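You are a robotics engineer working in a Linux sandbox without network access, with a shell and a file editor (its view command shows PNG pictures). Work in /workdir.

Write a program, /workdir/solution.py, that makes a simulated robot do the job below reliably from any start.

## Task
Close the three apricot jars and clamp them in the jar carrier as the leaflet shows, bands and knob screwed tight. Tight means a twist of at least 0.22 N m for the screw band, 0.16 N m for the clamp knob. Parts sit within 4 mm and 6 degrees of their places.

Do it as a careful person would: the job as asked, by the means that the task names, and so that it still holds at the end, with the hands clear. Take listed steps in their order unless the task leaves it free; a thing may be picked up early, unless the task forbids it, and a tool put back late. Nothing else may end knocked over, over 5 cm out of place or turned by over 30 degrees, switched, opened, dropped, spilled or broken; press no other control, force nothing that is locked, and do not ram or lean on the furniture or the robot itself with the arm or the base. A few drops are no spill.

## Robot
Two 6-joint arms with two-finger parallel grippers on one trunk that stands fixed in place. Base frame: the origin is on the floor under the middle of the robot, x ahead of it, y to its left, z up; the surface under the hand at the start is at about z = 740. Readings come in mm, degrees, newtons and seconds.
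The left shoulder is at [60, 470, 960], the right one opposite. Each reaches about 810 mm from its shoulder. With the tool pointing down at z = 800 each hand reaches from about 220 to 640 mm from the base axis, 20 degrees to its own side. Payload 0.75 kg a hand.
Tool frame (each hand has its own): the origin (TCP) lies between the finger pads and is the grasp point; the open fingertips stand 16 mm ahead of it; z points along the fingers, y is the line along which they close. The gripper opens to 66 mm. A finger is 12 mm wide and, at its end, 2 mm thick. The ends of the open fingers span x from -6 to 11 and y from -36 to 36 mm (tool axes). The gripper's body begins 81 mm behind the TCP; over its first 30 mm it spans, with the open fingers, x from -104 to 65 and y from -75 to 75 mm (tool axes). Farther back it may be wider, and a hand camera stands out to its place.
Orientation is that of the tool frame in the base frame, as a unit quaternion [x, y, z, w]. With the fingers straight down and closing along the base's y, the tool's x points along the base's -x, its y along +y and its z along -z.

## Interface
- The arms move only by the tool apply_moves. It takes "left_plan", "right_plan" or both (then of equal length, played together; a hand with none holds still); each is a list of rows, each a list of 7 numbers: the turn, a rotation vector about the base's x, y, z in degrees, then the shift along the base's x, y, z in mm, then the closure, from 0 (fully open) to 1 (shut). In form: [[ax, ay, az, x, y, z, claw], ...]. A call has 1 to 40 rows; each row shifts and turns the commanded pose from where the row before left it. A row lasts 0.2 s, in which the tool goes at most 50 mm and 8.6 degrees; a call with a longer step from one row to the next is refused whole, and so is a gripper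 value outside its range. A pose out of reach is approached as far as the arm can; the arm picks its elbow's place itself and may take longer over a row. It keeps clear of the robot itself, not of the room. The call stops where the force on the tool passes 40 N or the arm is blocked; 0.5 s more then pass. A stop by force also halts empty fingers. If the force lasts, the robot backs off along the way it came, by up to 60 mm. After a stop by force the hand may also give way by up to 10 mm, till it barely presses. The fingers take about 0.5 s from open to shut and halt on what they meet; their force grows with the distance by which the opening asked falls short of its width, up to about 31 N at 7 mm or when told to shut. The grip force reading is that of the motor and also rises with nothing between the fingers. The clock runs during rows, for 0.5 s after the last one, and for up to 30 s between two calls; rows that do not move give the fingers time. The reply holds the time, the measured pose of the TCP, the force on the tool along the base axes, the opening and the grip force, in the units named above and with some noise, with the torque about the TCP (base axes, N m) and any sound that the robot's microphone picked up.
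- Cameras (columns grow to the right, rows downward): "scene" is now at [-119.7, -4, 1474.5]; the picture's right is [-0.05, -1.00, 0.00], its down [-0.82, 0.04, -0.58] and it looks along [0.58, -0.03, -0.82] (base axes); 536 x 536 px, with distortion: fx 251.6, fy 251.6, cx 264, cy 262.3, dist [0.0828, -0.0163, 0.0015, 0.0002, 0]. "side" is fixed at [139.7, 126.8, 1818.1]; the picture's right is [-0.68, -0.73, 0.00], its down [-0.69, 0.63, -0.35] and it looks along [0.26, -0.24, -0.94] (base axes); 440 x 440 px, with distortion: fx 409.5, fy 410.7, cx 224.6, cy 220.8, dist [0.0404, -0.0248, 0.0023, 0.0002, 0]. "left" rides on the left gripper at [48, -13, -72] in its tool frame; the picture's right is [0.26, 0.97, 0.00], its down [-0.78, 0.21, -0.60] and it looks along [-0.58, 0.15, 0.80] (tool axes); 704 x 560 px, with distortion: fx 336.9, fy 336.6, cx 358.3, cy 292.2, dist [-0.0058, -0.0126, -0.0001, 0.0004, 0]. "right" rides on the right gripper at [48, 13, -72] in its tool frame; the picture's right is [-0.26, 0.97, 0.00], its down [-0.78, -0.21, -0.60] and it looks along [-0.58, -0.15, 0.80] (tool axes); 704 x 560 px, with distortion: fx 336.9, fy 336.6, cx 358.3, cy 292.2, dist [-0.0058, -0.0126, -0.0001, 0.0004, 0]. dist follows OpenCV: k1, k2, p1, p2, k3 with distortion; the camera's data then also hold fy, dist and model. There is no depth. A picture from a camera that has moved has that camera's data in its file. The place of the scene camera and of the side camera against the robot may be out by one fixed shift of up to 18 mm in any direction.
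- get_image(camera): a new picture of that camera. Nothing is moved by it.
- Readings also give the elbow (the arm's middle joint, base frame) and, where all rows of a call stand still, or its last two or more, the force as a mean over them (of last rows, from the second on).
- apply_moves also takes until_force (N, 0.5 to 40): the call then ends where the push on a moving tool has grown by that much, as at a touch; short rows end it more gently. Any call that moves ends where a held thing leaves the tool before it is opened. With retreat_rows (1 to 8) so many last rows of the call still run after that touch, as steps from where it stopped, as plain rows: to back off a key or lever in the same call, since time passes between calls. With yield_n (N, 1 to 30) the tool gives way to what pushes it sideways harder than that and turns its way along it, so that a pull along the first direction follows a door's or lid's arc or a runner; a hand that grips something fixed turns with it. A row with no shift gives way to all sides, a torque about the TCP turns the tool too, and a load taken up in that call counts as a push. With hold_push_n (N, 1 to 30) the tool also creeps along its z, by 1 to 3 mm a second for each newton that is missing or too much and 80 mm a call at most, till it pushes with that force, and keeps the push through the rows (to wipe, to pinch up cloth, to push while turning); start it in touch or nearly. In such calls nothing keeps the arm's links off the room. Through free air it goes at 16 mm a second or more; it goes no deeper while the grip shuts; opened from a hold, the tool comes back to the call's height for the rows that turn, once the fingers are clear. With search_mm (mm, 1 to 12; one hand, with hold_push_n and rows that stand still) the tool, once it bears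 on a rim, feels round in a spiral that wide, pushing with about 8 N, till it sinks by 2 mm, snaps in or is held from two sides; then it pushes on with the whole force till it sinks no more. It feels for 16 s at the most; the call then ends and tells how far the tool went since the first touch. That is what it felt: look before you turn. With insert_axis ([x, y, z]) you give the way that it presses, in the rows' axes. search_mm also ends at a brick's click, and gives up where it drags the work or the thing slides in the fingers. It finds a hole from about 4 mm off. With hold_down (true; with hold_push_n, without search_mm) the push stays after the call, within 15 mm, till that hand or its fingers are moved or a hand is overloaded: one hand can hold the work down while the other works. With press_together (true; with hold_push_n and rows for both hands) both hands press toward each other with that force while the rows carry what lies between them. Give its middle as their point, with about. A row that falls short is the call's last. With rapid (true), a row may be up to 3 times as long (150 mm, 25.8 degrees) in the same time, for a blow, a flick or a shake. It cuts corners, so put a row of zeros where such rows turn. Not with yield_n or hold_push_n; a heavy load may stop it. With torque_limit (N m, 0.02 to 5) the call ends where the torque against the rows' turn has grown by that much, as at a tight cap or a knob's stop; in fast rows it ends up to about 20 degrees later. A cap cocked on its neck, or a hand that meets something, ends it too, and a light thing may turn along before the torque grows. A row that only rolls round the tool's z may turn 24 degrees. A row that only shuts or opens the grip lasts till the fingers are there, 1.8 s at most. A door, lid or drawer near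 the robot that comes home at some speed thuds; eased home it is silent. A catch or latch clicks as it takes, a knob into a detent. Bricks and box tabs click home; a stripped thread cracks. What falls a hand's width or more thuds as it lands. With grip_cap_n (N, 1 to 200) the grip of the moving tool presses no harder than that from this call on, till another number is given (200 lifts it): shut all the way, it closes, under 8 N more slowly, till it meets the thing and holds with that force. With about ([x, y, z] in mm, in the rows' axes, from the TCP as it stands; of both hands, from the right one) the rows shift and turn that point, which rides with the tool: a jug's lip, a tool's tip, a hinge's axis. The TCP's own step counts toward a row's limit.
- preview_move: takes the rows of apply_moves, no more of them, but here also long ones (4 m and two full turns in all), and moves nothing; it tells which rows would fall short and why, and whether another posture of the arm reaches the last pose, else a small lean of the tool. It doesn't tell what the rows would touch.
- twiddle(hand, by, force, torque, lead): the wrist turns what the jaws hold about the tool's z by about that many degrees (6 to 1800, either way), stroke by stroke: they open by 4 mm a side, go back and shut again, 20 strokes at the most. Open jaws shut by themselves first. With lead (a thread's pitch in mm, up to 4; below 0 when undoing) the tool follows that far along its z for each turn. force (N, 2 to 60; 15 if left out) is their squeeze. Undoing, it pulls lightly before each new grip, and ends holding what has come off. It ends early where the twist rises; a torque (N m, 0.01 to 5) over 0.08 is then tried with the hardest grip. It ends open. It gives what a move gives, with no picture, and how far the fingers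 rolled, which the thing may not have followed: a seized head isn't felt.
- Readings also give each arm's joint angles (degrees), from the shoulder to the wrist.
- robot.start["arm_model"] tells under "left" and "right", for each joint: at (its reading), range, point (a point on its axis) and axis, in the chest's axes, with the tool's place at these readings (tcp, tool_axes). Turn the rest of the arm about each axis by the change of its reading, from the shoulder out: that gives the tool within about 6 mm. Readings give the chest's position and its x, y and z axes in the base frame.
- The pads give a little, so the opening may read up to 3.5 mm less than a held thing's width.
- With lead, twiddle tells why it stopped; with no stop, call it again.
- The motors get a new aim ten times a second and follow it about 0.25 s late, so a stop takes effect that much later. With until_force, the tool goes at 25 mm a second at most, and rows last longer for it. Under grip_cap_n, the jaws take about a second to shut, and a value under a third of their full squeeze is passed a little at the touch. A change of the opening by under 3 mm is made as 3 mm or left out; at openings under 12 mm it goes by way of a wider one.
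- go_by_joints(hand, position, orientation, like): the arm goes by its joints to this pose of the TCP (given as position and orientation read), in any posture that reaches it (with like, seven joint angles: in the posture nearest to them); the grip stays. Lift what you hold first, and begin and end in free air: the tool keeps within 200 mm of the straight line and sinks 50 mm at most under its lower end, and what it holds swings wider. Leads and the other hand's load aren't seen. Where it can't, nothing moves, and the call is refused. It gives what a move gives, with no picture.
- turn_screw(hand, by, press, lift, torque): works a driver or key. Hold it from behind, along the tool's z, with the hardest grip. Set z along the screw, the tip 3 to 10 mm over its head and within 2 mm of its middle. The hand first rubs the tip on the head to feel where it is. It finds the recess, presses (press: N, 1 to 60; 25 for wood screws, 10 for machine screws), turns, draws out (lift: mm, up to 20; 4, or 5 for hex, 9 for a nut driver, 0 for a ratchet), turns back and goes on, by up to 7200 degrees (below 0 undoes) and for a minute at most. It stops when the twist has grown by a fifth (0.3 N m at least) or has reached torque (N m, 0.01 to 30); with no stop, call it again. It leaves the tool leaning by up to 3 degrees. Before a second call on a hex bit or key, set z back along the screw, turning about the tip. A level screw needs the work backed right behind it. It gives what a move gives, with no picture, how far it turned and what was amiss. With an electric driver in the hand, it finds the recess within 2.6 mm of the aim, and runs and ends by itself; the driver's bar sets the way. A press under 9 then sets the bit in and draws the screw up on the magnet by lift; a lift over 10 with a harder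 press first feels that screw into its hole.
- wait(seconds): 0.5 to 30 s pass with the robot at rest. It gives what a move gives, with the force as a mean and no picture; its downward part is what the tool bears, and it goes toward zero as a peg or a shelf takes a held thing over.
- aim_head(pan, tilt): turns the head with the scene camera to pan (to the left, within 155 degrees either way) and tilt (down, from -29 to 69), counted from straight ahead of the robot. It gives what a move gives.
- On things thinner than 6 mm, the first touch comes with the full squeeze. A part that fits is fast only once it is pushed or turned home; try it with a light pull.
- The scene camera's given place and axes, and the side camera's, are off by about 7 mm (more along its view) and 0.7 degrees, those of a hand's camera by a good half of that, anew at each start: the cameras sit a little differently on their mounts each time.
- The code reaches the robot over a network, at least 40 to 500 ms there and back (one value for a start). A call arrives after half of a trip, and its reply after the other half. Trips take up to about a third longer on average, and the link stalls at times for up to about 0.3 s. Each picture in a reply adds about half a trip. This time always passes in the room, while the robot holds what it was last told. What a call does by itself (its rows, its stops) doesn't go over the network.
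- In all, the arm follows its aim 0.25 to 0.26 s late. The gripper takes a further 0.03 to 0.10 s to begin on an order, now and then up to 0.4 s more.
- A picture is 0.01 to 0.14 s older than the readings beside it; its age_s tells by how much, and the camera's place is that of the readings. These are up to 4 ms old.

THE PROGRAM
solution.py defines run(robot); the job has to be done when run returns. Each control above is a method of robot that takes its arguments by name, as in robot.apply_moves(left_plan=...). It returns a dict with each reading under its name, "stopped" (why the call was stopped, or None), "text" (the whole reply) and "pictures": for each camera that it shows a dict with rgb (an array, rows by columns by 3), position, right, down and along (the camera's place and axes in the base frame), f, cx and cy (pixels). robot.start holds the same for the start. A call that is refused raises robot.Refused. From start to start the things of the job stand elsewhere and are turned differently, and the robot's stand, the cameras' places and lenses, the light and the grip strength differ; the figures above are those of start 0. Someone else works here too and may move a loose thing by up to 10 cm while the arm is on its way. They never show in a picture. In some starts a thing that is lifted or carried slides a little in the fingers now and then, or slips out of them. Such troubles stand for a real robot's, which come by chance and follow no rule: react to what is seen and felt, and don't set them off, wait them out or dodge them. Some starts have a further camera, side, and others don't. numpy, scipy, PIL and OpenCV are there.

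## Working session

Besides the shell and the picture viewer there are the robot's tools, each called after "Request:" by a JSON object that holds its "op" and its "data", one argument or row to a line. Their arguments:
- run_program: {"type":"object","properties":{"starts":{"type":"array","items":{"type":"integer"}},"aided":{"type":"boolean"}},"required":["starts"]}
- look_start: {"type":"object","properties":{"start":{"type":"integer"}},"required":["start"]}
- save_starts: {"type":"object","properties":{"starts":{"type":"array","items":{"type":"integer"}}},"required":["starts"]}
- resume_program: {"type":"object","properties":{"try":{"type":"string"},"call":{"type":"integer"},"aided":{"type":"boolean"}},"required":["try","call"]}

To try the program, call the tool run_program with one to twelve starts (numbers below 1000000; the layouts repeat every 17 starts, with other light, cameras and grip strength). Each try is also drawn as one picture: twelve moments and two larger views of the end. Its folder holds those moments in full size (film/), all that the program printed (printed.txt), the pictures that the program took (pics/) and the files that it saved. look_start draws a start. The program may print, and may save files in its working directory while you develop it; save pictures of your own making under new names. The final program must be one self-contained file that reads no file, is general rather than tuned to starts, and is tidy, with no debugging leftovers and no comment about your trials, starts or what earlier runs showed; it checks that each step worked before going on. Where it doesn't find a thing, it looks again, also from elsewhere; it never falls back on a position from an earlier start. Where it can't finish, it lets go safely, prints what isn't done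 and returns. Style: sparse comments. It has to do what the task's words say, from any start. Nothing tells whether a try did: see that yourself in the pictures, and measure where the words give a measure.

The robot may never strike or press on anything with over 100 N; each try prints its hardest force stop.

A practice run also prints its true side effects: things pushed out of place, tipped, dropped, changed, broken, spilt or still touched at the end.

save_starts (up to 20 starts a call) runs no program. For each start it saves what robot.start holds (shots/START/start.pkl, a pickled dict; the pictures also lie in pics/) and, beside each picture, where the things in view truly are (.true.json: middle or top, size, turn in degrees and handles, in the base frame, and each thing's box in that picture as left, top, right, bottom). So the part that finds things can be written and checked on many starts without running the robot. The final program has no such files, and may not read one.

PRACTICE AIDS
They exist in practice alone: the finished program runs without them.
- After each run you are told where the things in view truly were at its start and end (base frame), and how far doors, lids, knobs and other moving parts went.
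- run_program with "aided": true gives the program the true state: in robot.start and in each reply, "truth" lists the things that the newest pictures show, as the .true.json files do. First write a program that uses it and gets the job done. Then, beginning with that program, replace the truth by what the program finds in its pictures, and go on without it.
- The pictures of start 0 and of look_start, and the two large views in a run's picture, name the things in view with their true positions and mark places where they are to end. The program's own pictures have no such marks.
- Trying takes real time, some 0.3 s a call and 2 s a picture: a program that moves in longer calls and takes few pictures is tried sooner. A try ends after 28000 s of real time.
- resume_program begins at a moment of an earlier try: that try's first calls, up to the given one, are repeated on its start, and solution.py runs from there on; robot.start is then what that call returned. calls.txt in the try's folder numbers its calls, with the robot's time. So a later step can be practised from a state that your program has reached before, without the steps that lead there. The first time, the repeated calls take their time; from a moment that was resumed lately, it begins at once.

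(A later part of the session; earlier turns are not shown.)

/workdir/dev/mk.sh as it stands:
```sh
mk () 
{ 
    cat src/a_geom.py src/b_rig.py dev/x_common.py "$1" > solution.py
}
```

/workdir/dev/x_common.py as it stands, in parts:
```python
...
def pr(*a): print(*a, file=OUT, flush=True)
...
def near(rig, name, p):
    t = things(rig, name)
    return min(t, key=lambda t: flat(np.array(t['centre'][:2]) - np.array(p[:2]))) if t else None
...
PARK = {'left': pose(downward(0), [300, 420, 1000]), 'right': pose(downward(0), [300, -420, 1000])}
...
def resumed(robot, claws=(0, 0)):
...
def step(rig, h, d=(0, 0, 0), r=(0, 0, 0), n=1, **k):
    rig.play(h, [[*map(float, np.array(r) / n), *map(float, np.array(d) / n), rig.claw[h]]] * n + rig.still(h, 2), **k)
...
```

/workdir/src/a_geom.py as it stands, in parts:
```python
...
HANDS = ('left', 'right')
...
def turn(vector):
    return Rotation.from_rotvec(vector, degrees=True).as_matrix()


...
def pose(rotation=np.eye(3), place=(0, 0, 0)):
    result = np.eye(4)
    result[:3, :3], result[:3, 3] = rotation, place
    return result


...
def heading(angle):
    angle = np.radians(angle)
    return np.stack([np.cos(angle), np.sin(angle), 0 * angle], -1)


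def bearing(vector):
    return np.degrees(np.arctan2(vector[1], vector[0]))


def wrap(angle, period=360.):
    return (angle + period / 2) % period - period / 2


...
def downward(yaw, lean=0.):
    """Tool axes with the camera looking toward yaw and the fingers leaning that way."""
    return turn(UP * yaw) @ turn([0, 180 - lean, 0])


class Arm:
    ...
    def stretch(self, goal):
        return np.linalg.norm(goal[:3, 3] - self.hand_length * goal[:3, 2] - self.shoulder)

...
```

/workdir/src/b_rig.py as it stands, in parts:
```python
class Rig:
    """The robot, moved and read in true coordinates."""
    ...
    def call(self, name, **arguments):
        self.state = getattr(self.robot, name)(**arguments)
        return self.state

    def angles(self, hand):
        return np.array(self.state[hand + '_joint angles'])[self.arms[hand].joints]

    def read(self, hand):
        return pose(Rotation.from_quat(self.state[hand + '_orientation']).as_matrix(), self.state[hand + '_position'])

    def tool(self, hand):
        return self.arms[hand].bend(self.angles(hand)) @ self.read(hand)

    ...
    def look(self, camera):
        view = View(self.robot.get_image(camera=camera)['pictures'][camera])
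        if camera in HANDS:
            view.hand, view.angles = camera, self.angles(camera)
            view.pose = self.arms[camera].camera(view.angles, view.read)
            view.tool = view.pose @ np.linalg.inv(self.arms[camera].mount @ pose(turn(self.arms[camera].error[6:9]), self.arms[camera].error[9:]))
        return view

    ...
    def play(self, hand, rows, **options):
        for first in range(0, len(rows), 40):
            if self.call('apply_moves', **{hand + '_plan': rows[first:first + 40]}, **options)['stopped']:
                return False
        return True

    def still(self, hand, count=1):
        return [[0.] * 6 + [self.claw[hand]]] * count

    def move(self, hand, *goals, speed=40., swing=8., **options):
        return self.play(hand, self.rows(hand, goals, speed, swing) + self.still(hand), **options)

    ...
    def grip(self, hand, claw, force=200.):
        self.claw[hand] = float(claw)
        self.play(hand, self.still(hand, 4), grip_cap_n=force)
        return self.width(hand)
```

```bash
cd /workdir; cat runs/008_start2/out.txt | cut -c1-260 | sed 's/apricot/J/;s/carrier/C/;s/band/B/'
```

```text
['stopped', 'time_s', 'left_position', 'left_orientation', 'left_contact_force', 'left_moment', 'left_gripper_width', 'left_grasp_force', 'left_joint angles', 'left_elbow', 'right_position', 'right_orientation', 'right_contact_force', 'right_moment', 'right_gr
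177 r [371.1  -6.5 869.1] ax [-0.2 -0. ] yaw 9.9 F [9.1, 14.6, -2.5] M [-0.25, 0.07, -0.03] w 52.3 31.4  B [370.0, -6.0, 862.0] y-110.0 t0 z[851.0, 872.0] | J [372.0, -5.0, 793.0] y165.0 t0 z[748.0, 838.0] | C [383.0, -55.0, 806.0] y-
188 r [371.5  -5.9 879.8] ax [ 0.2 -0.2] yaw 150.0 F [1.9, 1.4, -5.6] M [0.3, -0.1, 0.02] w 52.3 30.6  B [370.0, -6.0, 873.0] y30.0 t0 z[862.0, 883.0] | J [372.0, -5.0, 793.0] y165.0 t0 z[748.0, 838.0] | C [383.0, -55.0, 806.0] y-
[-1.45 -0.08  0.  ]
189 r [371.6  -5.7 880.4] ax [ 0.2 -0.1] yaw 150.0 F [3.1, 3.6, -3.8] M [-0.13, 0.22, 0.02] w 52.3 31.7  B [371.0, -5.0, 873.0] y30.0 t0 z[863.0, 883.0] | J [372.0, -5.0, 793.0] y165.0 t0 z[748.0, 838.0] | C [383.0, -55.0, 806.0] y-
191 r [373.   -3.9 880.8] ax [0.3 0.7] yaw 150.0 F [10.6, 15.8, -0.4] M [-0.27, 0.1, -0.03] w 52.3 31.5  B [372.0, -3.0, 874.0] y30.0 t1 z[863.0, 884.0] | J [372.0, -5.0, 793.0] y165.0 t0 z[748.0, 838.0] | C [383.0, -55.0, 806.0] y-
192 r [372.4  -5.  878.8] ax [0.1 0.4] yaw 150.0 F [2.5, 5.4, -3.4] M [0.26, -0.08, -0.03] w 52.3 31.5  B [371.0, -5.0, 871.0] y30.0 t1 z[861.0, 882.0] | J [372.0, -5.0, 793.0] y165.0 t0 z[748.0, 838.0] | C [383.0, -55.0, 806.0] y-
193 r [372.1  -5.5 876.8] ax [0.1 0.4] yaw 150.0 F [9.6, 15.5, -0.2] M [-0.18, 0.16, -0.04] w 52.3 31.3  B [371.0, -5.0, 869.0] y30.0 t1 z[859.0, 880.0] | J [372.0, -5.0, 793.0] y165.0 t0 z[748.0, 838.0] | C [383.0, -55.0, 806.0] y-
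195 r [372.2  -5.7 875.6] ax [0.1 0.4] yaw 149.9 F [-1.6, -2.4, -2.7] M [0.3, -0.11, -0.01] w 52.3 30.9  B [371.0, -5.0, 868.0] y30.0 t1 z[858.0, 879.0] | J [372.0, -5.0, 793.0] y165.0 t0 z[748.0, 838.0] | C [383.0, -55.0, 806.0] y-
196 r [372.7  -5.6 875.4] ax [0.3 0.6] yaw 149.9 F [7.0, 10.5, 1.0] M [-0.19, 0.25, -0.03] w 52.3 31.6  B [372.0, -5.0, 868.0] y30.0 t1 z[858.0, 879.0] | J [372.0, -5.0, 793.0] y165.0 t0 z[748.0, 838.0] | C [383.0, -55.0, 806.0] y-
197 r [373.2  -6.1 874.6] ax [0.4 0.3] yaw 150.1 F [5.7, 7.3, 1.8] M [-0.19, 0.23, -0.01] w 52.3 31.5  B [372.0, -6.0, 867.0] y30.0 t1 z[857.0, 878.0] | J [372.0, -5.0, 793.0] y165.0 t0 z[748.0, 838.0] | C [383.0, -55.0, 806.0] y-
199 r [373.2  -6.2 874.5] ax [0.3 0.3] yaw 150.1 F [0.4, 1.4, 2.1] M [-0.17, 0.03, 0.01] w 52.3 31.2  B [372.0, -6.0, 867.0] y30.0 t1 z[857.0, 878.0] | J [372.0, -5.0, 793.0] y165.0 t0 z[748.0, 838.0] | C [383.0, -55.0, 806.0] y-
200 r [373.   -6.4 872.3] ax [0.  0.1] yaw 150.1 F [-9.7, -14.9, -0.1] M [0.21, -0.22, -0.02] w 52.3 30.9  B [372.0, -6.0, 865.0] y30.0 t0 z[855.0, 875.0] | J [372.0, -5.0, 793.0] y165.0 t0 z[748.0, 838.0] | C [383.0, -55.0, 806.0] y-
201 r [373.3  -5.9 871.2] ax [0.  0.1] yaw 150.1 F [-3.3, -4.4, 2.7] M [-0.27, 0.12, 0.05] w 52.3 31.5  B [372.0, -5.0, 864.0] y30.0 t0 z[854.0, 874.0] | J [372.0, -5.0, 793.0] y165.0 t0 z[748.0, 838.0] | C [383.0, -55.0, 806.0] y-
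203 r [374.   -4.7 869.6] ax [0.2 0.4] yaw 150.2 F [0.6, 0.7, 3.2] M [-0.28, 0.09, 0.02] w 52.3 31.5  B [373.0, -4.0, 862.0] y30.0 t1 z[852.0, 873.0] | J [372.0, -5.0, 793.0] y165.0 t0 z[748.0, 838.0] | C [383.0, -55.0, 806.0] y-
204 r [373.2  -5.9 865.1] ax [0.2 0.1] yaw 150.1 F [2.9, 2.7, 3.1] M [-0.31, 0.08, -0.01] w 52.3 31.3  B [372.0, -5.0, 858.0] y30.0 t1 z[848.0, 868.0] | J [372.0, -5.0, 793.0] y165.0 t0 z[748.0, 838.0] | C [383.0, -55.0, 806.0] y-
205 r [372.6  -6.6 862.2] ax [0.1 0. ] yaw 150.0 F [2.3, 3.2, 2.8] M [-0.26, 0.09, 0.05] w 52.3 30.8  B [372.0, -6.0, 855.0] y30.0 t1 z[844.0, 865.0] | J [372.0, -5.0, 793.0] y165.0 t0 z[748.0, 838.0] | C [383.0, -55.0, 806.0] y-
206 r [372.5  -6.6 859.1] ax [ 0.  -0.1] yaw 150.0 F [-3.9, -6.7, 2.7] M [-0.27, 0.09, 0.02] w 52.3 32.1  B [372.0, -6.0, 852.0] y30.0 t0 z[841.0, 862.0] | J [372.0, -5.0, 793.0] y165.0 t0 z[748.0, 838.0] | C [383.0, -55.0, 806.0] y-
208 r [373.8  -5.2 857. ] ax [0.2 0.2] yaw 150.0 F [-0.4, -2.1, 2.6] M [-0.22, 0.07, 0.0] w 52.3 31.5  B [373.0, -5.0, 850.0] y30.0 t1 z[839.0, 860.0] | J [372.0, -5.0, 793.0] y165.0 t0 z[748.0, 838.0] | C [383.0, -55.0, 806.0] y-
209 r [372.9  -5.3 855.2] ax [0. 0.] yaw 149.7 F [0.7, 0.7, 2.8] M [-0.15, 0.0, 0.03] w 52.3 31.8  B [372.0, -5.0, 848.0] y30.0 t1 z[837.0, 858.0] | J [372.0, -5.0, 793.0] y165.0 t0 z[748.0, 838.0] | C [383.0, -55.0, 806.0] y-
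210 r [372.9  -5.6 852.3] ax [0. 0.] yaw 149.6 F [0.1, 1.7, 3.8] M [-0.29, 0.08, 0.04] w 52.3 31.6  B [372.0, -5.0, 845.0] y30.0 t1 z[835.0, 855.0] | J [372.0, -5.0, 793.0] y165.0 t0 z[748.0, 838.0] | C [383.0, -55.0, 806.0] y-
212 r [372.6  -5.2 851.3] ax [0.1 0.2] yaw 149.9 F [4.8, 6.1, 9.8] M [-0.5, 0.47, -0.08] w 52.3 31.2  B [371.0, -5.0, 844.0] y30.0 t0 z[834.0, 854.0] | J [371.0, -5.0, 793.0] y165.0 t0 z[748.0, 838.0] | C [383.0, -55.0, 806.0] y-
212 r [372.6  -5.2 851.3] ax [0.1 0.2] yaw 149.9 F [4.8, 6.1, 9.8] M [-0.5, 0.47, -0.08] w 52.3 31.2  touch B [371.0, -5.0, 844.0] y30.0 t0 z[834.0, 854.0] | J [371.0, -5.0, 793.0] y165.0 t0 z[748.0, 838.0] | C [383.0, -55.0, 806.0] y-
214 r [372.1  -4.8 851.3] ax [-0.1 -0.4] yaw 130.6 F [-7.1, -12.2, 3.1] M [0.51, -0.26, 0.1] w 52.3 30.9  B [371.0, -4.0, 844.0] y11.0 t0 z[834.0, 854.0] | J [370.0, -5.0, 793.0] y163.0 t0 z[748.0, 838.0] | C [383.0, -55.0, 806.0] y-
216 r [372.1  -4.6 850.9] ax [-0.2 -1.1] yaw 110.7 F [-7.8, -12.6, 3.6] M [0.43, -0.25, 0.02] w 52.3 31.3  B [371.0, -4.0, 844.0] y-9.0 t1 z[833.0, 854.0] | J [371.0, -5.0, 793.0] y163.0 t0 z[748.0, 838.0] | C [383.0, -55.0, 806.0] y-
217 r [372.5  -5.2 850.4] ax [-0.5 -1.6] yaw 90.7 F [3.0, 3.9, 5.8] M [-0.28, -0.17, 0.09] w 52.3 31.3  B [371.0, -5.0, 844.0] y-29.0 t0 z[833.0, 854.0] | J [371.0, -5.0, 793.0] y161.0 t0 z[748.0, 838.0] | C [383.0, -55.0, 806.0] y-
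219 r [372.4  -5.3 850.2] ax [-1.  -1.8] yaw 70.5 F [-2.1, -2.4, 6.3] M [-0.06, -0.14, 0.05] w 52.3 30.9  B [371.0, -5.0, 843.0] y-50.0 t0 z[833.0, 853.0] | J [371.0, -5.0, 793.0] y158.0 t0 z[748.0, 838.0] | C [383.0, -55.0, 806.0] y-
221 r [372.4  -5.6 850.2] ax [-2.1 -2.1] yaw 50.5 F [-2.1, -3.6, 5.3] M [0.04, -0.1, 0.06] w 52.3 31.1  B [370.0, -5.0, 843.0] y-70.0 t0 z[833.0, 853.0] | J [370.0, -5.0, 793.0] y156.0 t0 z[748.0, 838.0] | C [383.0, -55.0, 806.0] y-
223 r [372.   -5.4 850.3] ax [-2.1 -2.1] yaw 50.5 F [-0.4, -1.0, 0.4] M [-0.16, -0.03, 0.01] w 63.1 0.0  open B [370.0, -5.0, 843.0] y-70.0 t0 z[833.0, 853.0] | J [370.0, -5.0, 793.0] y156.0 t0 z[748.0, 838.0] | C [383.0, -55.0, 806.0] y-
225 r [371.5  -9.5 832.4] ax [-0.9 -1.5] yaw 149.5 F [12.8, 18.8, -2.3] M [-0.27, 0.06, -0.03] w 63.4 0.4  back B [370.0, -5.0, 843.0] y-62.0 t0 z[833.0, 853.0] | J [370.0, -5.0, 793.0] y164.0 t0 z[748.0, 838.0] | C [383.0, -55.0, 806.0] y-
227 r [372.2  -9.  833.9] ax [-0.6 -1.1] yaw 149.8 F [12.5, 17.7, 0.8] M [-0.24, 0.03, 0.03] w 53.3 32.8  shut B [368.0, -9.0, 844.0] y-63.0 t3 z[832.0, 856.0] | J [370.0, -7.0, 794.0] y163.0 t3 z[747.0, 841.0] | C [383.0, -56.0, 806.0] y-
229 r [371.1  -8.4 838.6] ax [-0.8 -1.4] yaw 130.1 F [-4.4, -7.1, -2.9] M [0.19, -0.12, -0.01] w 53.3 32.3  B [366.0, -7.0, 849.0] y-83.0 t2 z[838.0, 860.0] | J [369.0, -7.0, 799.0] y143.0 t2 z[752.0, 845.0] | C [383.0, -56.0, 806.0] y-
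230 r [369.4  -7.1 842.8] ax [-0.9 -1.7] yaw 110.4 F [-8.6, -13.7, -3.7] M [0.36, -0.09, 0.04] w 53.3 31.8  B [365.0, -5.0, 853.0] y-102.0 t3 z[841.0, 864.0] | J [368.0, -6.0, 803.0] y123.0 t3 z[756.0, 849.0] | C [383.0, -56.0, 806.0] y-
232 r [369.4  -6.8 843.3] ax [-1.1 -2. ] yaw 90.6 F [-10.2, -15.0, -3.0] M [0.26, -0.28, 0.06] w 53.3 32.4  B [366.0, -4.0, 853.0] y-123.0 t3 z[842.0, 865.0] | J [368.0, -5.0, 803.0] y103.0 t3 z[756.0, 850.0] | C [383.0, -56.0, 806.0] y-
234 r [369.5  -6.4 842.8] ax [-1.8 -2.4] yaw 70.7 F [-9.3, -15.1, -2.9] M [0.3, -0.32, 0.07] w 53.3 32.2  B [367.0, -3.0, 853.0] y-143.0 t3 z[841.0, 864.0] | J [368.0, -5.0, 803.0] y83.0 t3 z[756.0, 850.0] | C [382.0, -56.0, 806.0] y-
236 r [370.3  -6.3 843.8] ax [-2.5 -2.4] yaw 50.5 F [-6.2, -11.4, -0.6] M [0.19, -0.27, 0.05] w 53.3 31.9  B [369.0, -3.0, 854.0] y-163.0 t3 z[842.0, 865.0] | J [369.0, -6.0, 804.0] y63.0 t3 z[756.0, 851.0] | C [382.0, -56.0, 806.0] y-
237 r [370.2  -6.4 843.8] ax [-2.4 -2.4] yaw 50.0 F [-5.6, -6.9, -0.8] M [0.17, -0.21, 0.04] w 63.4 0.0  open B [370.0, -7.0, 843.0] y-167.0 t0 z[833.0, 853.0] | J [370.0, -7.0, 793.0] y59.0 t0 z[748.0, 838.0] | C [382.0, -56.0, 806.0] y-
240 r [369.1  -8.9 831.8] ax [-1.  -1.6] yaw 149.6 F [12.1, 18.2, -3.4] M [-0.32, 0.06, 0.03] w 63.4 0.0  back B [370.0, -7.0, 843.0] y-167.0 t0 z[833.0, 853.0] | J [370.0, -7.0, 793.0] y59.0 t0 z[748.0, 838.0] | C [382.0, -56.0, 806.0] y-
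241 r [369.4  -8.4 832.8] ax [-1.  -1.5] yaw 150.0 F [4.2, 7.7, 0.5] M [0.19, -0.2, 0.0] w 54.0 32.8  shut B [368.0, -10.0, 844.0] y-168.0 t3 z[833.0, 856.0] | J [369.0, -8.0, 794.0] y58.0 t3 z[748.0, 840.0] | C [382.0, -56.0, 806.0] y-
243 r [369.   -8.4 837.3] ax [-0.8 -1.8] yaw 130.2 F [-6.4, -9.6, -4.2] M [0.23, -0.25, 0.03] w 54.0 33.1  B [367.0, -10.0, 849.0] y172.0 t2 z[837.0, 860.0] | J [368.0, -8.0, 799.0] y39.0 t2 z[752.0, 845.0] | C [382.0, -56.0, 806.0] y-
245 r [368.8  -7.8 841.3] ax [-1.  -1.8] yaw 110.3 F [-8.1, -12.1, -3.1] M [0.25, -0.18, 0.01] w 54.0 32.6  B [366.0, -9.0, 853.0] y151.0 t3 z[841.0, 864.0] | J [368.0, -8.0, 803.0] y19.0 t3 z[756.0, 849.0] | C [382.0, -56.0, 806.0] y-
246 r [369.9  -7.2 843.6] ax [-1.3 -2.5] yaw 90.3 F [-9.4, -14.7, -2.0] M [0.26, -0.21, 0.03] w 54.0 33.1  B [366.0, -8.0, 855.0] y131.0 t3 z[843.0, 867.0] | J [369.0, -8.0, 805.0] y-1.0 t3 z[758.0, 851.0] | C [382.0, -56.0, 806.0] y-
248 r [369.4  -6.4 843.4] ax [-1.9 -2.8] yaw 70.4 F [-9.4, -13.1, -1.9] M [0.22, -0.19, 0.04] w 54.0 32.7  B [365.0, -6.0, 855.0] y111.0 t3 z[843.0, 867.0] | J [368.0, -7.0, 805.0] y-21.0 t3 z[758.0, 852.0] | C [382.0, -56.0, 806.0] y-
250 r [369.5  -6.5 843.3] ax [-2.6 -2.6] yaw 50.5 F [0.2, 0.6, 0.8] M [-0.19, 0.03, 0.03] w 54.0 33.0  B [365.0, -6.0, 855.0] y89.0 t4 z[842.0, 867.0] | J [368.0, -7.0, 805.0] y-41.0 t4 z[757.0, 852.0] | C [382.0, -56.0, 806.0] y-
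252 r [372.9 -10.2 842.6] ax [-2.9 -2.8] yaw 49.7 F [-9.3, -15.6, -2.9] M [0.21, -0.17, 0.01] w 62.9 0.0  open B [368.0, -5.0, 848.0] y88.0 t0 z[838.0, 858.0] | J [368.0, -5.0, 798.0] y-42.0 t0 z[753.0, 843.0] | C [382.0, -56.0, 806.0] y-
254 r [369.9  -8.3 831.8] ax [-1.  -1.6] yaw 149.7 F [10.4, 16.2, -3.5] M [-0.2, 0.04, -0.01] w 62.9 0.1  back B [369.0, -6.0, 843.0] y94.0 t0 z[833.0, 853.0] | J [369.0, -6.0, 793.0] y-36.0 t0 z[748.0, 838.0] | C [382.0, -56.0, 806.0] y-
255 r [369.8  -8.  832.7] ax [-0.9 -1.5] yaw 149.6 F [4.4, 8.6, -1.0] M [0.21, -0.23, 0.03] w 53.3 32.9  shut B [367.0, -9.0, 844.0] y93.0 t2 z[833.0, 855.0] | J [368.0, -7.0, 794.0] y-38.0 t2 z[748.0, 840.0] | C [382.0, -56.0, 806.0] y-
257 r [368.6  -7.8 836.4] ax [-1.  -1.8] yaw 130.3 F [-6.1, -9.6, -3.8] M [0.36, -0.13, 0.03] w 53.3 32.4  B [365.0, -8.0, 847.0] y74.0 t2 z[836.0, 859.0] | J [367.0, -7.0, 798.0] y-57.0 t2 z[751.0, 844.0] | C [382.0, -56.0, 806.0] y-
259 r [369.1  -6.9 842.2] ax [-0.9 -1.9] yaw 110.5 F [-1.3, -1.4, -1.1] M [-0.05, -0.02, 0.04] w 53.3 33.1  B [365.0, -6.0, 853.0] y54.0 t3 z[841.0, 865.0] | J [368.0, -6.0, 803.0] y-77.0 t3 z[756.0, 850.0] | C [382.0, -56.0, 806.0] y-
260 r [368.6  -6.9 843.8] ax [-1.2 -2.6] yaw 90.5 F [-10.2, -14.0, -0.5] M [0.2, -0.22, 0.07] w 53.3 32.4  B [365.0, -5.0, 855.0] y34.0 t4 z[843.0, 867.0] | J [367.0, -7.0, 805.0] y-97.0 t4 z[757.0, 852.0] | C [382.0, -56.0, 806.0] y-
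262 r [369.1  -6.5 843.9] ax [-1.6 -2.6] yaw 70.1 F [-10.1, -14.8, -1.0] M [0.24, -0.24, 0.04] w 53.3 32.7  B [366.0, -4.0, 855.0] y14.0 t4 z[843.0, 867.0] | J [368.0, -7.0, 805.0] y-117.0 t4 z[757.0, 853.0] | C [382.0, -56.0, 806.0] y-
264 r [369.7  -6.8 844.3] ax [-2.4 -2.5] yaw 50.6 F [-10.0, -15.5, -3.1] M [0.25, -0.29, 0.07] w 53.3 33.0  B [368.0, -3.0, 855.0] y-6.0 t5 z[843.0, 868.0] | J [368.0, -7.0, 806.0] y-137.0 t5 z[758.0, 854.0] | C [382.0, -56.0, 806.0] y-
266 r [369.6  -6.9 844.8] ax [-2.5 -2.6] yaw 50.4 F [-6.3, -8.9, -0.3] M [0.02, -0.1, 0.04] w 63.4 0.0  open B [369.0, -6.0, 843.0] y-8.0 t0 z[833.0, 853.0] | J [369.0, -6.0, 793.0] y-139.0 t0 z[748.0, 838.0] | C [382.0, -56.0, 806.0] y-
268 r [369.5  -9.5 830.8] ax [-1.  -1.5] yaw 149.6 F [12.5, 18.2, -2.8] M [-0.32, 0.06, 0.0] w 63.4 0.1  back B [369.0, -6.0, 843.0] y-8.0 t0 z[833.0, 853.0] | J [369.0, -6.0, 793.0] y-139.0 t0 z[748.0, 838.0] | C [382.0, -56.0, 806.0] y-
269 r [369.2  -9.6 833.2] ax [-1.1 -1.4] yaw 150.1 F [-4.3, -3.5, -0.1] M [0.21, -0.23, 0.04] w 54.2 32.6  shut B [366.0, -11.0, 845.0] y-8.0 t3 z[833.0, 857.0] | J [367.0, -8.0, 795.0] y-139.0 t3 z[748.0, 842.0] | C [382.0, -56.0, 806.0] y-
271 r [369.1  -8.6 839.1] ax [-0.9 -1.8] yaw 130.1 F [-8.3, -13.0, -3.5] M [0.2, -0.18, 0.11] w 54.2 32.7  B [365.0, -9.0, 851.0] y-28.0 t3 z[839.0, 863.0] | J [368.0, -7.0, 801.0] y-159.0 t3 z[754.0, 848.0] | C [382.0, -56.0, 806.0] y-
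273 r [368.7  -8.  841.8] ax [-1.  -1.9] yaw 110.4 F [-9.3, -13.2, -1.9] M [0.09, -0.04, 0.01] w 54.2 32.5  B [365.0, -7.0, 854.0] y-48.0 t4 z[841.0, 866.0] | J [368.0, -7.0, 804.0] y-178.0 t4 z[757.0, 850.0] | C [382.0, -56.0, 806.0] y-
274 r [368.8  -7.3 842.6] ax [-1.2 -2.4] yaw 90.3 F [-10.7, -15.2, -1.6] M [0.31, -0.07, -0.04] w 54.2 31.8  B [365.0, -5.0, 854.0] y-68.0 t4 z[842.0, 867.0] | J [368.0, -7.0, 805.0] y162.0 t4 z[757.0, 852.0] | C [382.0, -56.0, 806.0] y-
276 r [368.2  -6.3 843.1] ax [-1.9 -2.8] yaw 70.3 F [-7.6, -11.1, -1.1] M [0.11, -0.14, 0.09] w 54.2 32.6  B [365.0, -4.0, 855.0] y-88.0 t5 z[842.0, 868.0] | J [367.0, -7.0, 805.0] y142.0 t5 z[757.0, 853.0] | C [382.0, -56.0, 806.0] y-
278 r [367.6  -5.9 843.3] ax [-2.6 -2.7] yaw 50.5 F [-4.6, -7.0, -0.6] M [0.06, -0.16, 0.02] w 54.2 32.9  B [365.0, -3.0, 855.0] y-109.0 t5 z[842.0, 868.0] | J [367.0, -7.0, 805.0] y122.0 t5 z[758.0, 852.0] | C [382.0, -56.0, 806.0] y-
280 r [368.6  -5.7 845.6] ax [-2.6 -2.6] yaw 50.3 F [-10.0, -14.4, 0.1] M [0.21, -0.19, 0.06] w 62.2 0.0  open B [368.0, -6.0, 843.0] y-113.0 t0 z[833.0, 853.0] | J [368.0, -6.0, 793.0] y117.0 t0 z[748.0, 838.0] | C [382.0, -56.0, 806.0] y-
282 r [369.2  -8.7 830.9] ax [-1.  -1.5] yaw 149.7 F [11.5, 17.9, -2.7] M [-0.31, 0.03, -0.03] w 62.2 0.1  back B [368.0, -6.0, 843.0] y-113.0 t0 z[833.0, 853.0] | J [368.0, -6.0, 793.0] y117.0 t0 z[748.0, 838.0] | C [382.0, -56.0, 806.0] y-
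284 r [369.6  -8.6 833.6] ax [-0.8 -1.4] yaw 149.7 F [6.8, 11.3, 0.6] M [-0.13, -0.02, 0.04] w 54.0 32.8  shut B [367.0, -10.0, 845.0] y-112.0 t3 z[833.0, 856.0] | J [368.0, -8.0, 795.0] y118.0 t3 z[748.0, 842.0] | C [382.0, -56.0, 806.0] y-
285 r [368.2  -8.5 838.1] ax [-0.9 -1.9] yaw 130.4 F [-7.3, -10.8, -4.2] M [0.23, -0.21, 0.03] w 54.0 32.8  B [365.0, -9.0, 849.0] y-131.0 t3 z[837.0, 861.0] | J [367.0, -8.0, 799.0] y99.0 t3 z[752.0, 846.0] | C [382.0, -56.0, 806.0] y-
287 r [368.   -7.4 841.9] ax [-1.1 -2. ] yaw 110.0 F [-10.1, -16.7, -2.7] M [0.3, -0.07, 0.0] w 54.0 33.1  B [364.0, -7.0, 853.0] y-152.0 t3 z[841.0, 865.0] | J [367.0, -7.0, 803.0] y79.0 t3 z[756.0, 850.0] | C [382.0, -56.0, 806.0] y-
289 r [368.4  -7.3 843.7] ax [-1.2 -2.4] yaw 90.3 F [-10.0, -14.8, -1.9] M [0.28, -0.12, 0.02] w 54.0 32.5  B [365.0, -7.0, 855.0] y-172.0 t3 z[842.0, 867.0] | J [368.0, -8.0, 805.0] y59.0 t3 z[758.0, 852.0] | C [382.0, -56.0, 806.0] y-
290 r [368.9  -6.6 843.8] ax [-1.6 -2.6] yaw 70.3 F [-5.7, -6.4, -1.8] M [0.13, -0.2, 0.07] w 53.8 32.6  B [365.0, -5.0, 855.0] y168.0 t4 z[842.0, 867.0] | J [368.0, -7.0, 805.0] y39.0 t4 z[758.0, 852.0] | C [382.0, -56.0, 806.0] y-
292 r [369.1  -6.4 844.1] ax [-2.3 -2.5] yaw 50.0 F [-9.7, -13.9, -1.1] M [0.19, -0.22, 0.03] w 53.8 32.4  B [366.0, -4.0, 855.0] y148.0 t4 z[842.0, 868.0] | J [368.0, -7.0, 805.0] y19.0 t4 z[758.0, 852.0] | C [382.0, -56.0, 806.0] y-
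294 r [369.   -6.6 844.3] ax [-2.5 -2.7] yaw 50.1 F [-9.6, -13.2, -1.2] M [0.19, -0.23, -0.04] w 62.9 0.0  open B [369.0, -6.0, 843.0] y146.0 t0 z[833.0, 853.0] | J [369.0, -6.0, 793.0] y17.0 t0 z[748.0, 838.0] | C [382.0, -56.0, 806.0] y-
296 r [369.6  -8.9 830.7] ax [-1.  -1.6] yaw 149.7 F [12.0, 18.3, -2.3] M [-0.33, 0.06, 0.04] w 62.9 0.1  back B [369.0, -6.0, 843.0] y146.0 t0 z[833.0, 853.0] | J [369.0, -6.0, 793.0] y17.0 t0 z[748.0, 838.0] | C [382.0, -56.0, 806.0] y-
297 r [369.9  -8.8 832.9] ax [-0.9 -1.6] yaw 149.8 F [4.8, 7.7, -0.4] M [-0.2, 0.25, -0.02] w 54.0 33.1  shut B [367.0, -10.0, 844.0] y145.0 t3 z[833.0, 856.0] | J [368.0, -8.0, 795.0] y17.0 t3 z[748.0, 841.0] | C [382.0, -56.0, 806.0] y-
299 r [369.3  -8.7 836.5] ax [-1.  -1.8] yaw 130.1 F [-4.5, -6.2, -3.8] M [0.22, -0.11, 0.04] w 54.0 31.9  B [366.0, -9.0, 848.0] y125.0 t3 z[836.0, 859.0] | J [368.0, -8.0, 798.0] y-3.0 t3 z[751.0, 845.0] | C [382.0, -56.0, 806.0] y-
301 r [368.   -8.2 839.8] ax [-1.  -2.1] yaw 110.3 F [-7.9, -11.2, -4.0] M [0.25, -0.19, 0.06] w 53.8 32.7  B [365.0, -8.0, 851.0] y105.0 t3 z[840.0, 862.0] | J [367.0, -8.0, 801.0] y-23.0 t3 z[754.0, 848.0] | C [382.0, -56.0, 806.0] y-
303 r [369.   -7.1 842.7] ax [-1.2 -2.6] yaw 90.0 F [-11.0, -15.6, -2.3] M [0.34, -0.07, 0.03] w 53.8 32.0  B [366.0, -6.0, 854.0] y84.0 t3 z[842.0, 865.0] | J [368.0, -7.0, 804.0] y-43.0 t3 z[757.0, 851.0] | C [382.0, -56.0, 806.0] y-
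304 r [369.   -6.8 843.2] ax [-1.9 -2.6] yaw 70.1 F [-6.1, -8.9, -1.2] M [0.09, -0.17, 0.07] w 53.8 32.6  B [366.0, -5.0, 854.0] y64.0 t4 z[842.0, 866.0] | J [368.0, -7.0, 804.0] y-63.0 t4 z[757.0, 852.0] | C [382.0, -56.0, 806.0] y-
306 r [368.6  -6.5 843.8] ax [-2.7 -2.9] yaw 50.2 F [-11.4, -16.7, -1.7] M [0.19, -0.21, 0.01] w 53.8 32.5  B [365.0, -4.0, 855.0] y44.0 t4 z[843.0, 867.0] | J [367.0, -7.0, 805.0] y-83.0 t4 z[757.0, 853.0] | C [382.0, -56.0, 806.0] y-
308 r [370.3  -7.3 842.9] ax [-2.8 -2.8] yaw 49.8 F [-2.4, -4.1, -0.9] M [0.14, -0.01, -0.05] w 62.9 0.1  open B [369.0, -7.0, 843.0] y40.0 t0 z[833.0, 853.0] | J [369.0, -7.0, 793.0] y-87.0 t0 z[748.0, 838.0] | C [382.0, -56.0, 806.0] y-
310 r [369.5  -9.3 830.6] ax [-0.9 -1.6] yaw 149.3 F [11.2, 18.9, -3.1] M [-0.31, 0.11, -0.02] w 62.9 0.1  back B [369.0, -7.0, 843.0] y40.0 t0 z[833.0, 853.0] | J [369.0, -7.0, 793.0] y-87.0 t0 z[748.0, 838.0] | C [382.0, -56.0, 806.0] y-
312 r [369.1  -9.4 831.5] ax [-0.9 -1.6] yaw 149.8 F [1.3, 2.5, -0.3] M [0.29, -0.28, -0.01] w 54.0 32.6  shut B [367.0, -9.0, 844.0] y40.0 t1 z[833.0, 855.0] | J [368.0, -8.0, 794.0] y-86.0 t1 z[748.0, 840.0] | C [382.0, -56.0, 806.0] y-
313 r [369.1  -9.7 833.1] ax [-0.9 -1.8] yaw 129.8 F [-0.9, -4.0, -0.4] M [0.32, -0.1, 0.03] w 54.0 32.9  B [368.0, -9.0, 846.0] y21.0 t1 z[835.0, 856.0] | J [368.0, -8.0, 796.0] y-106.0 t1 z[750.0, 841.0] | C [381.0, -57.0, 806.0] y-
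315 r [369.8  -8.3 841.5] ax [-0.8 -2.1] yaw 110.1 F [-6.1, -10.3, -2.4] M [0.09, -0.13, 0.02] w 54.0 33.0  B [368.0, -8.0, 854.0] y1.0 t1 z[843.0, 865.0] | J [369.0, -7.0, 804.0] y-126.0 t1 z[758.0, 850.0] | C [381.0, -57.0, 806.0] y-
317 r [368.7  -8.2 842.6] ax [-1.5 -2.7] yaw 89.9 F [-3.9, -7.8, -0.4] M [-0.2, 0.17, 0.0] w 54.0 32.8  B [367.0, -8.0, 855.0] y-19.0 t1 z[844.0, 865.0] | J [368.0, -8.0, 805.0] y-146.0 t1 z[759.0, 851.0] | C [381.0, -57.0, 806.0] y-
318 r [368.4  -7.9 843.1] ax [-2.2 -2.8] yaw 70.1 F [-7.0, -10.5, -2.0] M [-0.21, 0.0, 0.07] w 54.0 32.9  B [367.0, -7.0, 855.0] y-39.0 t2 z[844.0, 866.0] | J [368.0, -8.0, 805.0] y-166.0 t2 z[759.0, 852.0] | C [381.0, -57.0, 806.0] y-
320 r [368.7  -5.9 841.2] ax [-2.7 -2.7] yaw 50.1 F [0.0, 1.6, -1.4] M [0.0, -0.06, 0.06] w 54.0 32.6  B [367.0, -5.0, 853.0] y-59.0 t2 z[842.0, 865.0] | J [368.0, -6.0, 804.0] y174.0 t2 z[757.0, 850.0] | C [381.0, -57.0, 806.0] y-
322 r [369.2  -6.2 841.2] ax [-2.7 -2.8] yaw 49.9 F [0.2, -1.2, -1.0] M [0.23, -0.02, 0.03] w 62.9 0.0  open B [369.0, -7.0, 843.0] y-59.0 t0 z[833.0, 853.0] | J [369.0, -7.0, 793.0] y174.0 t0 z[748.0, 838.0] | C [381.0, -57.0, 806.0] y-
324 r [369.3  -8.7 831.9] ax [-0.9 -1.5] yaw 149.6 F [11.0, 19.1, -2.8] M [-0.26, 0.08, 0.0] w 62.9 0.1  back B [369.0, -7.0, 843.0] y-59.0 t0 z[833.0, 853.0] | J [369.0, -7.0, 793.0] y174.0 t0 z[748.0, 838.0] | C [381.0, -57.0, 806.0] y-
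326 r [369.   -8.1 833.2] ax [-0.9 -1.4] yaw 149.6 F [1.9, 3.7, -0.4] M [0.18, -0.23, 0.04] w 53.5 32.8  shut B [367.0, -9.0, 844.0] y-58.0 t2 z[833.0, 855.0] | J [368.0, -8.0, 794.0] y175.0 t2 z[748.0, 840.0] | C [381.0, -57.0, 806.0] y-
```

```bash
cd /workdir; grep -n -E " 21[0-4]\.[0-9] s" runs/008_start2/calls.txt; head -3 runs/008_start2/calls.txt; cat > dev/x3.py <<'E'
def brief(rig, h, w, tag=''):
    T = rig.tool(h); s = rig.state; B, J, C = (near(rig, n, w) for n in ('band', 'apricot', 'carrier'))
    pr('%.0f' % s['time_s'], np.round(T[:3, 3], 1), np.degrees(T[:2, 2]).round(1), 'y%.0f' % bearing(-T[:3, 0]), 'Fz', s[h + '_contact_force'][2], 'Mz', s[h + '_moment'][2], 'w', s[h + '_gripper_width'],
       'B', B['centre'][:2], B['foot_top_z'][0], 'rel', wrap(B['yaw'] - J['yaw']), 'J', J['yaw'], J['foot_top_z'][0], 'C', C['centre'][:2], C['yaw'], tag, s['stopped'] or '')
def roll(rig, h, a, n=1, **k):
    z = rig.read(h)[:3, 2]
    rig.play(h, [[*map(float, z * a / n), 0, 0, 0, rig.claw[h]]] * n + rig.still(h, 1), **k)
def run(robot):
    rig = resumed(robot, (0, 1)); h = 'right'; w = np.array([371.3, -6., 0])
    brief(rig, h, w)
    for k in range(4):
        rig.call('twiddle', hand=h, by=200, force=30, torque=.3, lead=3); brief(rig, h, w); pr(rig.state['text'][:300].split('left_position')[0], '...', rig.state['text'][-300:].split('head')[-1])
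    rig.look(h)
E
. dev/mk.sh; mk dev/x3.py
```

```text
156:156 210.5 s apply_moves
157:157 211.8 s apply_moves
158:158 212.0 s get_image
159:159 213.8 s apply_moves
1 2.9 s apply_moves
2 4.8 s apply_moves
3 7.9 s apply_moves
```

Request:
{"op": "resume_program", "data": {
  "try": "008_start2",
  "call": 157,
  "aided": true
}}

```text
start 2: the program ran to its end; ended at 363 s after 6 calls; force stops 0; side effects: jc jar1 is still touched; jc band2 is still touched; picture: runs/009_start2/film.png
truly, at the start (base frame, mm): jar carrier middle [322.0, -8.0, 806.0], turned -107.0 degrees; apricot jar middle [558.0, 253.0, 785.0], turned -51.0 degrees; sealing lid middle [456.0, -439.0, 746.0], turned 53.0 degrees; apricot jar middle [416.0, 312.0, 785.0], turned -140.0 degrees; sealing lid middle [655.0, -175.0, 746.0], turned -157.0 degrees; apricot jar middle [520.0, 368.0, 785.0], turned -161.0 degrees; sealing lid middle [302.0, -317.0, 746.0], turned -44.0 degrees; clamp star middle [592.0, 21.0, 748.0], turned 115.0 degrees; screw band middle [539.0, -178.0, 750.0], turned 121.0 degrees; screw band middle [724.0, -322.0, 750.0], turned 127.0 degrees; screw band middle [457.0, -276.0, 750.0], turned -89.0 degrees; clamp knob middle [661.0, -418.0, 754.0], turned -81.0 degrees
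truly, at the end (base frame, mm): jar carrier middle [383.0, -55.0, 806.0], turned -107.0 degrees; apricot jar middle [558.0, 253.0, 785.0], turned -51.0 degrees; sealing lid middle [456.0, -439.0, 746.0], turned 53.0 degrees; apricot jar middle [371.0, -6.0, 794.0], turned 50.0 degrees; sealing lid middle [655.0, -175.0, 746.0], turned -157.0 degrees; apricot jar middle [520.0, 368.0, 785.0], turned -161.0 degrees; sealing lid middle [372.0, -7.0, 839.0], turned 172.0 degrees; clamp star middle [592.0, 21.0, 748.0], turned 115.0 degrees; screw band middle [539.0, -178.0, 750.0], turned 121.0 degrees; screw band middle [724.0, -322.0, 750.0], turned 127.0 degrees; screw band middle [372.0, -7.0, 842.0], turned 25.0 degrees; clamp knob middle [661.0, -418.0, 754.0], turned -81.0 degrees
```

```bash
cd /workdir; tail -n +2 runs/009_start2/out.txt | cut -c1-400
```

```text
213 [372.6  -5.2 851.2] [0. 0.] y150 Fz 9.7 Mz -0.09 w 52.3 B [371.0, -5.0] 834.0 rel -135.0 J 165.0 748.0 C [383.0, -55.0] -107.0  
221 [371.8  -6.6 847.4] [-0.2  0.1] y-50 Fz 4.0 Mz 0.04 w 66.0 B [371.0, -5.0] 832.0 rel 34.0 J 156.0 748.0 C [383.0, -55.0] -107.0  
time_s: 221.2
 ...  pan, tilt: [-0.8, 58.4]
fingers rolled: 200.0
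strokes: 2
278 [372.6  -4.9 844.3] [-0.1  0.5] y-98 Fz 2.6 Mz 0.07 w 52.8 B [371.0, -4.0] 831.0 rel -15.0 J 123.0 748.0 C [383.0, -55.0] -107.0  the arm has no room for the strokes
time_s: 277.5
 ...  pan, tilt: [-0.8, 58.4]
fingers rolled: 83.0
strokes: 4
stopped: the arm has no room for the strokes
329 [373.6  -2.8 836.2] [-0.2  0.7] y-98 Fz 3.8 Mz 0.05 w 51.4 B [372.0, -4.0] 831.0 rel -16.0 J 97.0 748.0 C [383.0, -55.0] -107.0  the arm has no room for the strokes
time_s: 329.4
 ...  pan, tilt: [-0.8, 58.4]
fingers rolled: 28.0
strokes: 3
stopped: the arm has no room for the strokes
362 [373.5  -7.6 835.9] [-1.5  0.2] y-121 Fz 0.2 Mz 0.01 w 50.6 B [372.0, -7.0] 831.0 rel -25.0 J 50.0 748.0 C [383.0, -55.0] -107.0  the arm has no room for the strokes
time_s: 362.4
 ...  pan, tilt: [-0.8, 58.4]
fingers rolled: 55.0
strokes: 4
stopped: the arm has no room for the strokes
```

```bash
cd /workdir; python3 - <<'E'
s=open('dev/x3.py').read()
a,b=s.split('def run(robot):')
open('dev/x_common.py','a').write(a)
E
cat > dev/x3.py <<'E'
def run(robot):
    rig = resumed(robot, (0, 1)); h = 'right'; w = np.array([371.3, -6., 0])
    brief(rig, h, w)
    def stroke(push, parts=2, tot=100, **k):
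        done = 0
        for i in range(parts):
            y0 = rig.angles(h)[5]
            roll(rig, h, tot / parts, max(1, int(tot / parts / 8)), hold_push_n=push, **k); brief(rig, h, w, 'p%d' % push)
            done += tot / parts if not rig.state['stopped'] else abs(rig.angles(h)[5] - y0)
            if rig.state['stopped']: break
        rig.play(h, rig.still(h, 5), hold_push_n=2); brief(rig, h, w, 'eased')
        rig.grip(h, .05); brief(rig, h, w, 'open')
        roll(rig, h, -done, 5); brief(rig, h, w, 'back')
        rig.grip(h, 1); brief(rig, h, w, 'shut')
    stroke(5, 1); stroke(5, 1); stroke(8, 3); stroke(14, 3); stroke(20, 3, torque_limit=.3)
    rig.look(h)
E
. dev/mk.sh; mk dev/x3.py
```

```text
(no output)
```

Request:
{"op": "resume_program", "data": {
  "try": "008_start2",
  "call": 157,
  "aided": true
}}

```text
start 2: the program ran to its end; ended at 273 s after 33 calls; force stops 0; side effects: jc jar1 is still touched; picture: runs/010_start2/film.png
truly, at the start (base frame, mm): jar carrier middle [322.0, -8.0, 806.0], turned -107.0 degrees; apricot jar middle [558.0, 253.0, 785.0], turned -51.0 degrees; sealing lid middle [456.0, -439.0, 746.0], turned 53.0 degrees; apricot jar middle [416.0, 312.0, 785.0], turned -140.0 degrees; sealing lid middle [655.0, -175.0, 746.0], turned -157.0 degrees; apricot jar middle [520.0, 368.0, 785.0], turned -161.0 degrees; sealing lid middle [302.0, -317.0, 746.0], turned -44.0 degrees; clamp star middle [592.0, 21.0, 748.0], turned 115.0 degrees; screw band middle [539.0, -178.0, 750.0], turned 121.0 degrees; screw band middle [724.0, -322.0, 750.0], turned 127.0 degrees; screw band middle [457.0, -276.0, 750.0], turned -89.0 degrees; clamp knob middle [661.0, -418.0, 754.0], turned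 -81.0 degrees
truly, at the end (base frame, mm): jar carrier middle [380.0, -60.0, 806.0], turned -111.0 degrees; apricot jar middle [558.0, 253.0, 785.0], turned -51.0 degrees; sealing lid middle [456.0, -439.0, 746.0], turned 53.0 degrees; apricot jar middle [371.0, -10.0, 793.0], turned -89.0 degrees; sealing lid middle [655.0, -175.0, 746.0], turned -157.0 degrees; apricot jar middle [520.0, 368.0, 785.0], turned -161.0 degrees; sealing lid middle [371.0, -10.0, 839.0], turned 32.0 degrees; clamp star middle [592.0, 21.0, 748.0], turned 115.0 degrees; screw band middle [539.0, -178.0, 750.0], turned 121.0 degrees; screw band middle [724.0, -322.0, 750.0], turned 127.0 degrees; screw band middle [371.0, -10.0, 842.0], turned -98.0 degrees; clamp knob middle [661.0, -418.0, 754.0], turned -81.0 degrees
```

```bash
cd /workdir; tail -n +2 runs/010_start2/out.txt | cut -c1-200 | sed 's/\.0\b//g'
```

```text
213 [372.6  -5.2 851.2] [0. 0.] y150 Fz 9.7 Mz -0.09 w 52.3 B [371, -5] 834 rel -135 J 165 748 C [383, -55] -107  
216 [372.5  -5.2 850. ] [ 0.4 -0.5] y51 Fz 9.5 Mz 0.08 w 52.3 B [371, -5] 833 rel 130 J 161 748 C [383, -55] -107 p5 
218 [372.4  -5.4 850.1] [ 0.4 -0.6] y50 Fz 3.7 Mz 0.07 w 52.3 B [371, -5] 833 rel 129 J 161 748 C [383, -55] -107 eased 
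220 [372.2  -5.2 849.7] [ 0.4 -0.6] y50 Fz -1.8 Mz -0.01 w 62.2 B [371, -5] 833 rel 129 J 161 748 C [383, -55] -107 open 
222 [370.6  -6.2 846.4] [-0.4 -1.3] y150 Fz 3 Mz -0.02 w 62.2 B [371, -5] 833 rel 129 J 161 748 C [383, -55] -107 back 
224 [370.6  -6.3 846.3] [-0.4 -1.3] y150 Fz 0.2 Mz 0.01 w 52.6 B [370, -7] 833 rel 129 J 161 748 C [383, -55] -107 shut 
227 [373.7  -4.8 844.2] [ 0.2 -1.7] y51 Fz 8.1 Mz 0.03 w 52.3 B [371, -6] 832 rel 37 J 156 748 C [383, -55] -107 p5 
229 [373.6  -4.8 844.2] [ 0.2 -1.7] y50 Fz 5.2 Mz 0.08 w 52.3 B [371, -6] 832 rel 37 J 156 748 C [383, -55] -107 eased 
231 [373.3  -4.6 844.2] [ 0.2 -1.7] y50 Fz -0.2 Mz 0 w 62.4 B [372, -6] 832 rel 37 J 156 748 C [383, -55] -107 open 
233 [372.1  -6.3 838.3] [-0.2 -2.4] y150 Fz 4 Mz -0.03 w 62.4 B [372, -6] 832 rel 37 J 156 748 C [383, -55] -107 back 
234 [371.9  -6.5 838.3] [-0.2 -2.4] y150 Fz -0.4 Mz 0.01 w 52.1 B [371, -6] 832 rel 37 J 156 748 C [383, -55] -107 shut 
236 [373.4  -5.3 836.6] [ 0.5 -2.3] y117 Fz 8.6 Mz 0 w 51.4 B [372, -5] 832 rel 7 J 153 748 C [383, -55] -107 p8 
238 [373.   -4.1 835. ] [ 0.5 -2.2] y84 Fz 11.2 Mz 0.04 w 51.4 B [372, -4] 831 rel -8 J 135 747 C [383, -54] -107 p8 
240 [372.3  -2.6 834.5] [ 0.7 -2. ] y51 Fz 11 Mz 0.05 w 51.4 B [371, -2] 830 rel -9 J 102 747 C [383, -53] -107 p8 
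241 [371.9  -2.5 834.5] [ 0.8 -2.1] y50 Fz 4.7 Mz 0.02 w 51.6 B [370, -2] 830 rel -8 J 101 746 C [383, -53] -107 eased 
243 [371.6  -1.7 834.5] [ 0.7 -1.9] y50 Fz 0.9 Mz -0.03 w 62.4 B [371, -5] 831 rel -8 J 101 748 C [383, -55] -107 open 
245 [372.8  -9.6 822. ] [ 0.4 -3.4] y149 Fz -0.9 Mz -0.01 w 62.6 B [370, -5] 831 rel -8 J 105 748 C [383, -55] -107 back 
247 [373.6  -9.1 822.6] [ 0.4 -3. ] y150 Fz -0.2 Mz -0.01 w 54.5 B [369, -9] 831 rel -8 J 105 747 C [383, -56] -107 shut 
249 [374.2  -7.4 820.4] [ 1.2 -2.7] y117 Fz 13.6 Mz 0.12 w 54 B [370, -4] 831 rel -8 J 72 748 C [383, -55] -107 p14 
250 [372.4  -3.6 818.4] [ 1.7 -2.4] y84 Fz 12.9 Mz 0.12 w 54 B [371, 3] 828 rel -8 J 38 744 C [382, -51] -107 p14 
252 [371.7  -2.7 817.5] [ 1.9 -2.5] y55 Fz 14.7 Mz 0.68 w 54 B [372, 4] 828 rel -9 J 9 744 C [381, -51] -109 p14 
254 [371.9  -4.3 818.1] [ 1.5 -2.9] y51 Fz 4.5 Mz 0.19 w 54 B [373, 2] 828 rel -8 J 5 745 C [380, -54] -111 eased 
256 [372.5  -4.9 817.8] [ 1.6 -3. ] y51 Fz -0.6 Mz -0.04 w 62.9 B [372, -8] 831 rel -8 J 7 748 C [381, -59] -111 open 
258 [372.   -7.2 814.4] [ 1.  -3.7] y150 Fz 2 Mz -0.01 w 62.9 B [372, -8] 831 rel -8 J 7 748 C [381, -59] -111 back 
260 [372.   -7.6 813.8] [ 0.9 -3.8] y150 Fz 1.3 Mz 0.01 w 55.7 B [372, -8] 831 rel -8 J 7 748 C [381, -59] -111 shut 
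262 [374.2  -4.5 811.7] [ 1.9 -3.1] y118 Fz 20.8 Mz 0.09 w 55.2 B [374, -5] 831 rel -8 J -25 747 C [381, -58] -111 p20 
264 [374.3  -0.2 810.2] [ 2.4 -2. ] y85 Fz 19.9 Mz 0.12 w 55.2 B [373, 2] 827 rel -8 J -58 744 C [380, -54] -111 p20 
265 [375.2  -0.1 809. ] [ 2.1 -1.6] y52 Fz 22.8 Mz 0.27 w 55.2 B [372, 3] 827 rel -8 J -90 744 C [380, -53] -112 p20 
267 [373.9  -3.  809.6] [ 1.3 -2.1] y50 Fz 5.1 Mz 0.04 w 55.2 B [371, -1] 829 rel -8 J -92 745 C [380, -55] -112 eased 
269 [374.3  -3.2 809.5] [ 1.3 -2. ] y50 Fz 1.3 Mz -0.01 w 62.2 B [373, -8] 831 rel -9 J -89 748 C [381, -59] -112 open 
271 [372.6 -10.  797.6] [ 1.  -3.6] y150 Fz 0.5 Mz -0.03 w 62.2 B [373, -8] 831 rel -9 J -89 748 C [381, -59] -112 back 
273 [372.4 -10.1 797.8] [ 1.  -3.5] y150 Fz -0.1 Mz 0.08 w 55.2 B [371, -10] 832 rel -9 J -89 748 C [380, -60] -111 shut 
```

```bash
cd /workdir; cat > dev/x4.py <<'E'
def run(robot):
    rig = Rig(robot); rng = np.random.default_rng(3); LOG = []
    keep = lambda s: {k: v for k, v in s.items() if k not in ('pictures', 'text', 'truth')}
    call0 = rig.call
    def call(name, **a):
        s = call0(name, **a); LOG.append((name, a, keep(s))); return s
    rig.call = call
    LOG.append(('start', {}, keep(robot.start)))
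    rig.call('wait', seconds=1)
    for h in HANDS: rig.move(h, PARK[h])
    for h in HANDS:
        arm = rig.arms[h]; sg = 1 if h == 'left' else -1
        for k in range(10):
            while True:
                az = -sg * rng.uniform(-10, 70); p = arm.shoulder + heading(az) * rng.uniform(300, 680); p[2] = rng.uniform(930, 1000)
                g = pose(downward(az + rng.uniform(-30, 30), rng.choice([0, 0, 30, 60])) @ turn([0, 0, rng.uniform(-120, 120)]), p)
                if arm.stretch(g) < 585 and p[0] > 230: break
            rig.move(h, g)
            for i in range(5):
                step(rig, h, rng.normal(size=3) * 4, rng.normal(size=3) * 1)
            roll(rig, h, 10, 2); roll(rig, h, -1); roll(rig, h, -10, 2)
        rig.move(h, PARK[h])
    h = 'left'
    rig.call('go_by_joints', hand=h, position=[400, 300, 950], orientation=[0, 1, 0, 0]); rig.call('wait', seconds=1)
    for i in range(8): step(rig, h, rng.normal(size=3) * 6, rng.normal(size=3) * 1)
    pickle.dump(LOG, open('log.pkl', 'wb'))
E
. dev/mk.sh; mk dev/x4.py
```

```text
(no output)
```

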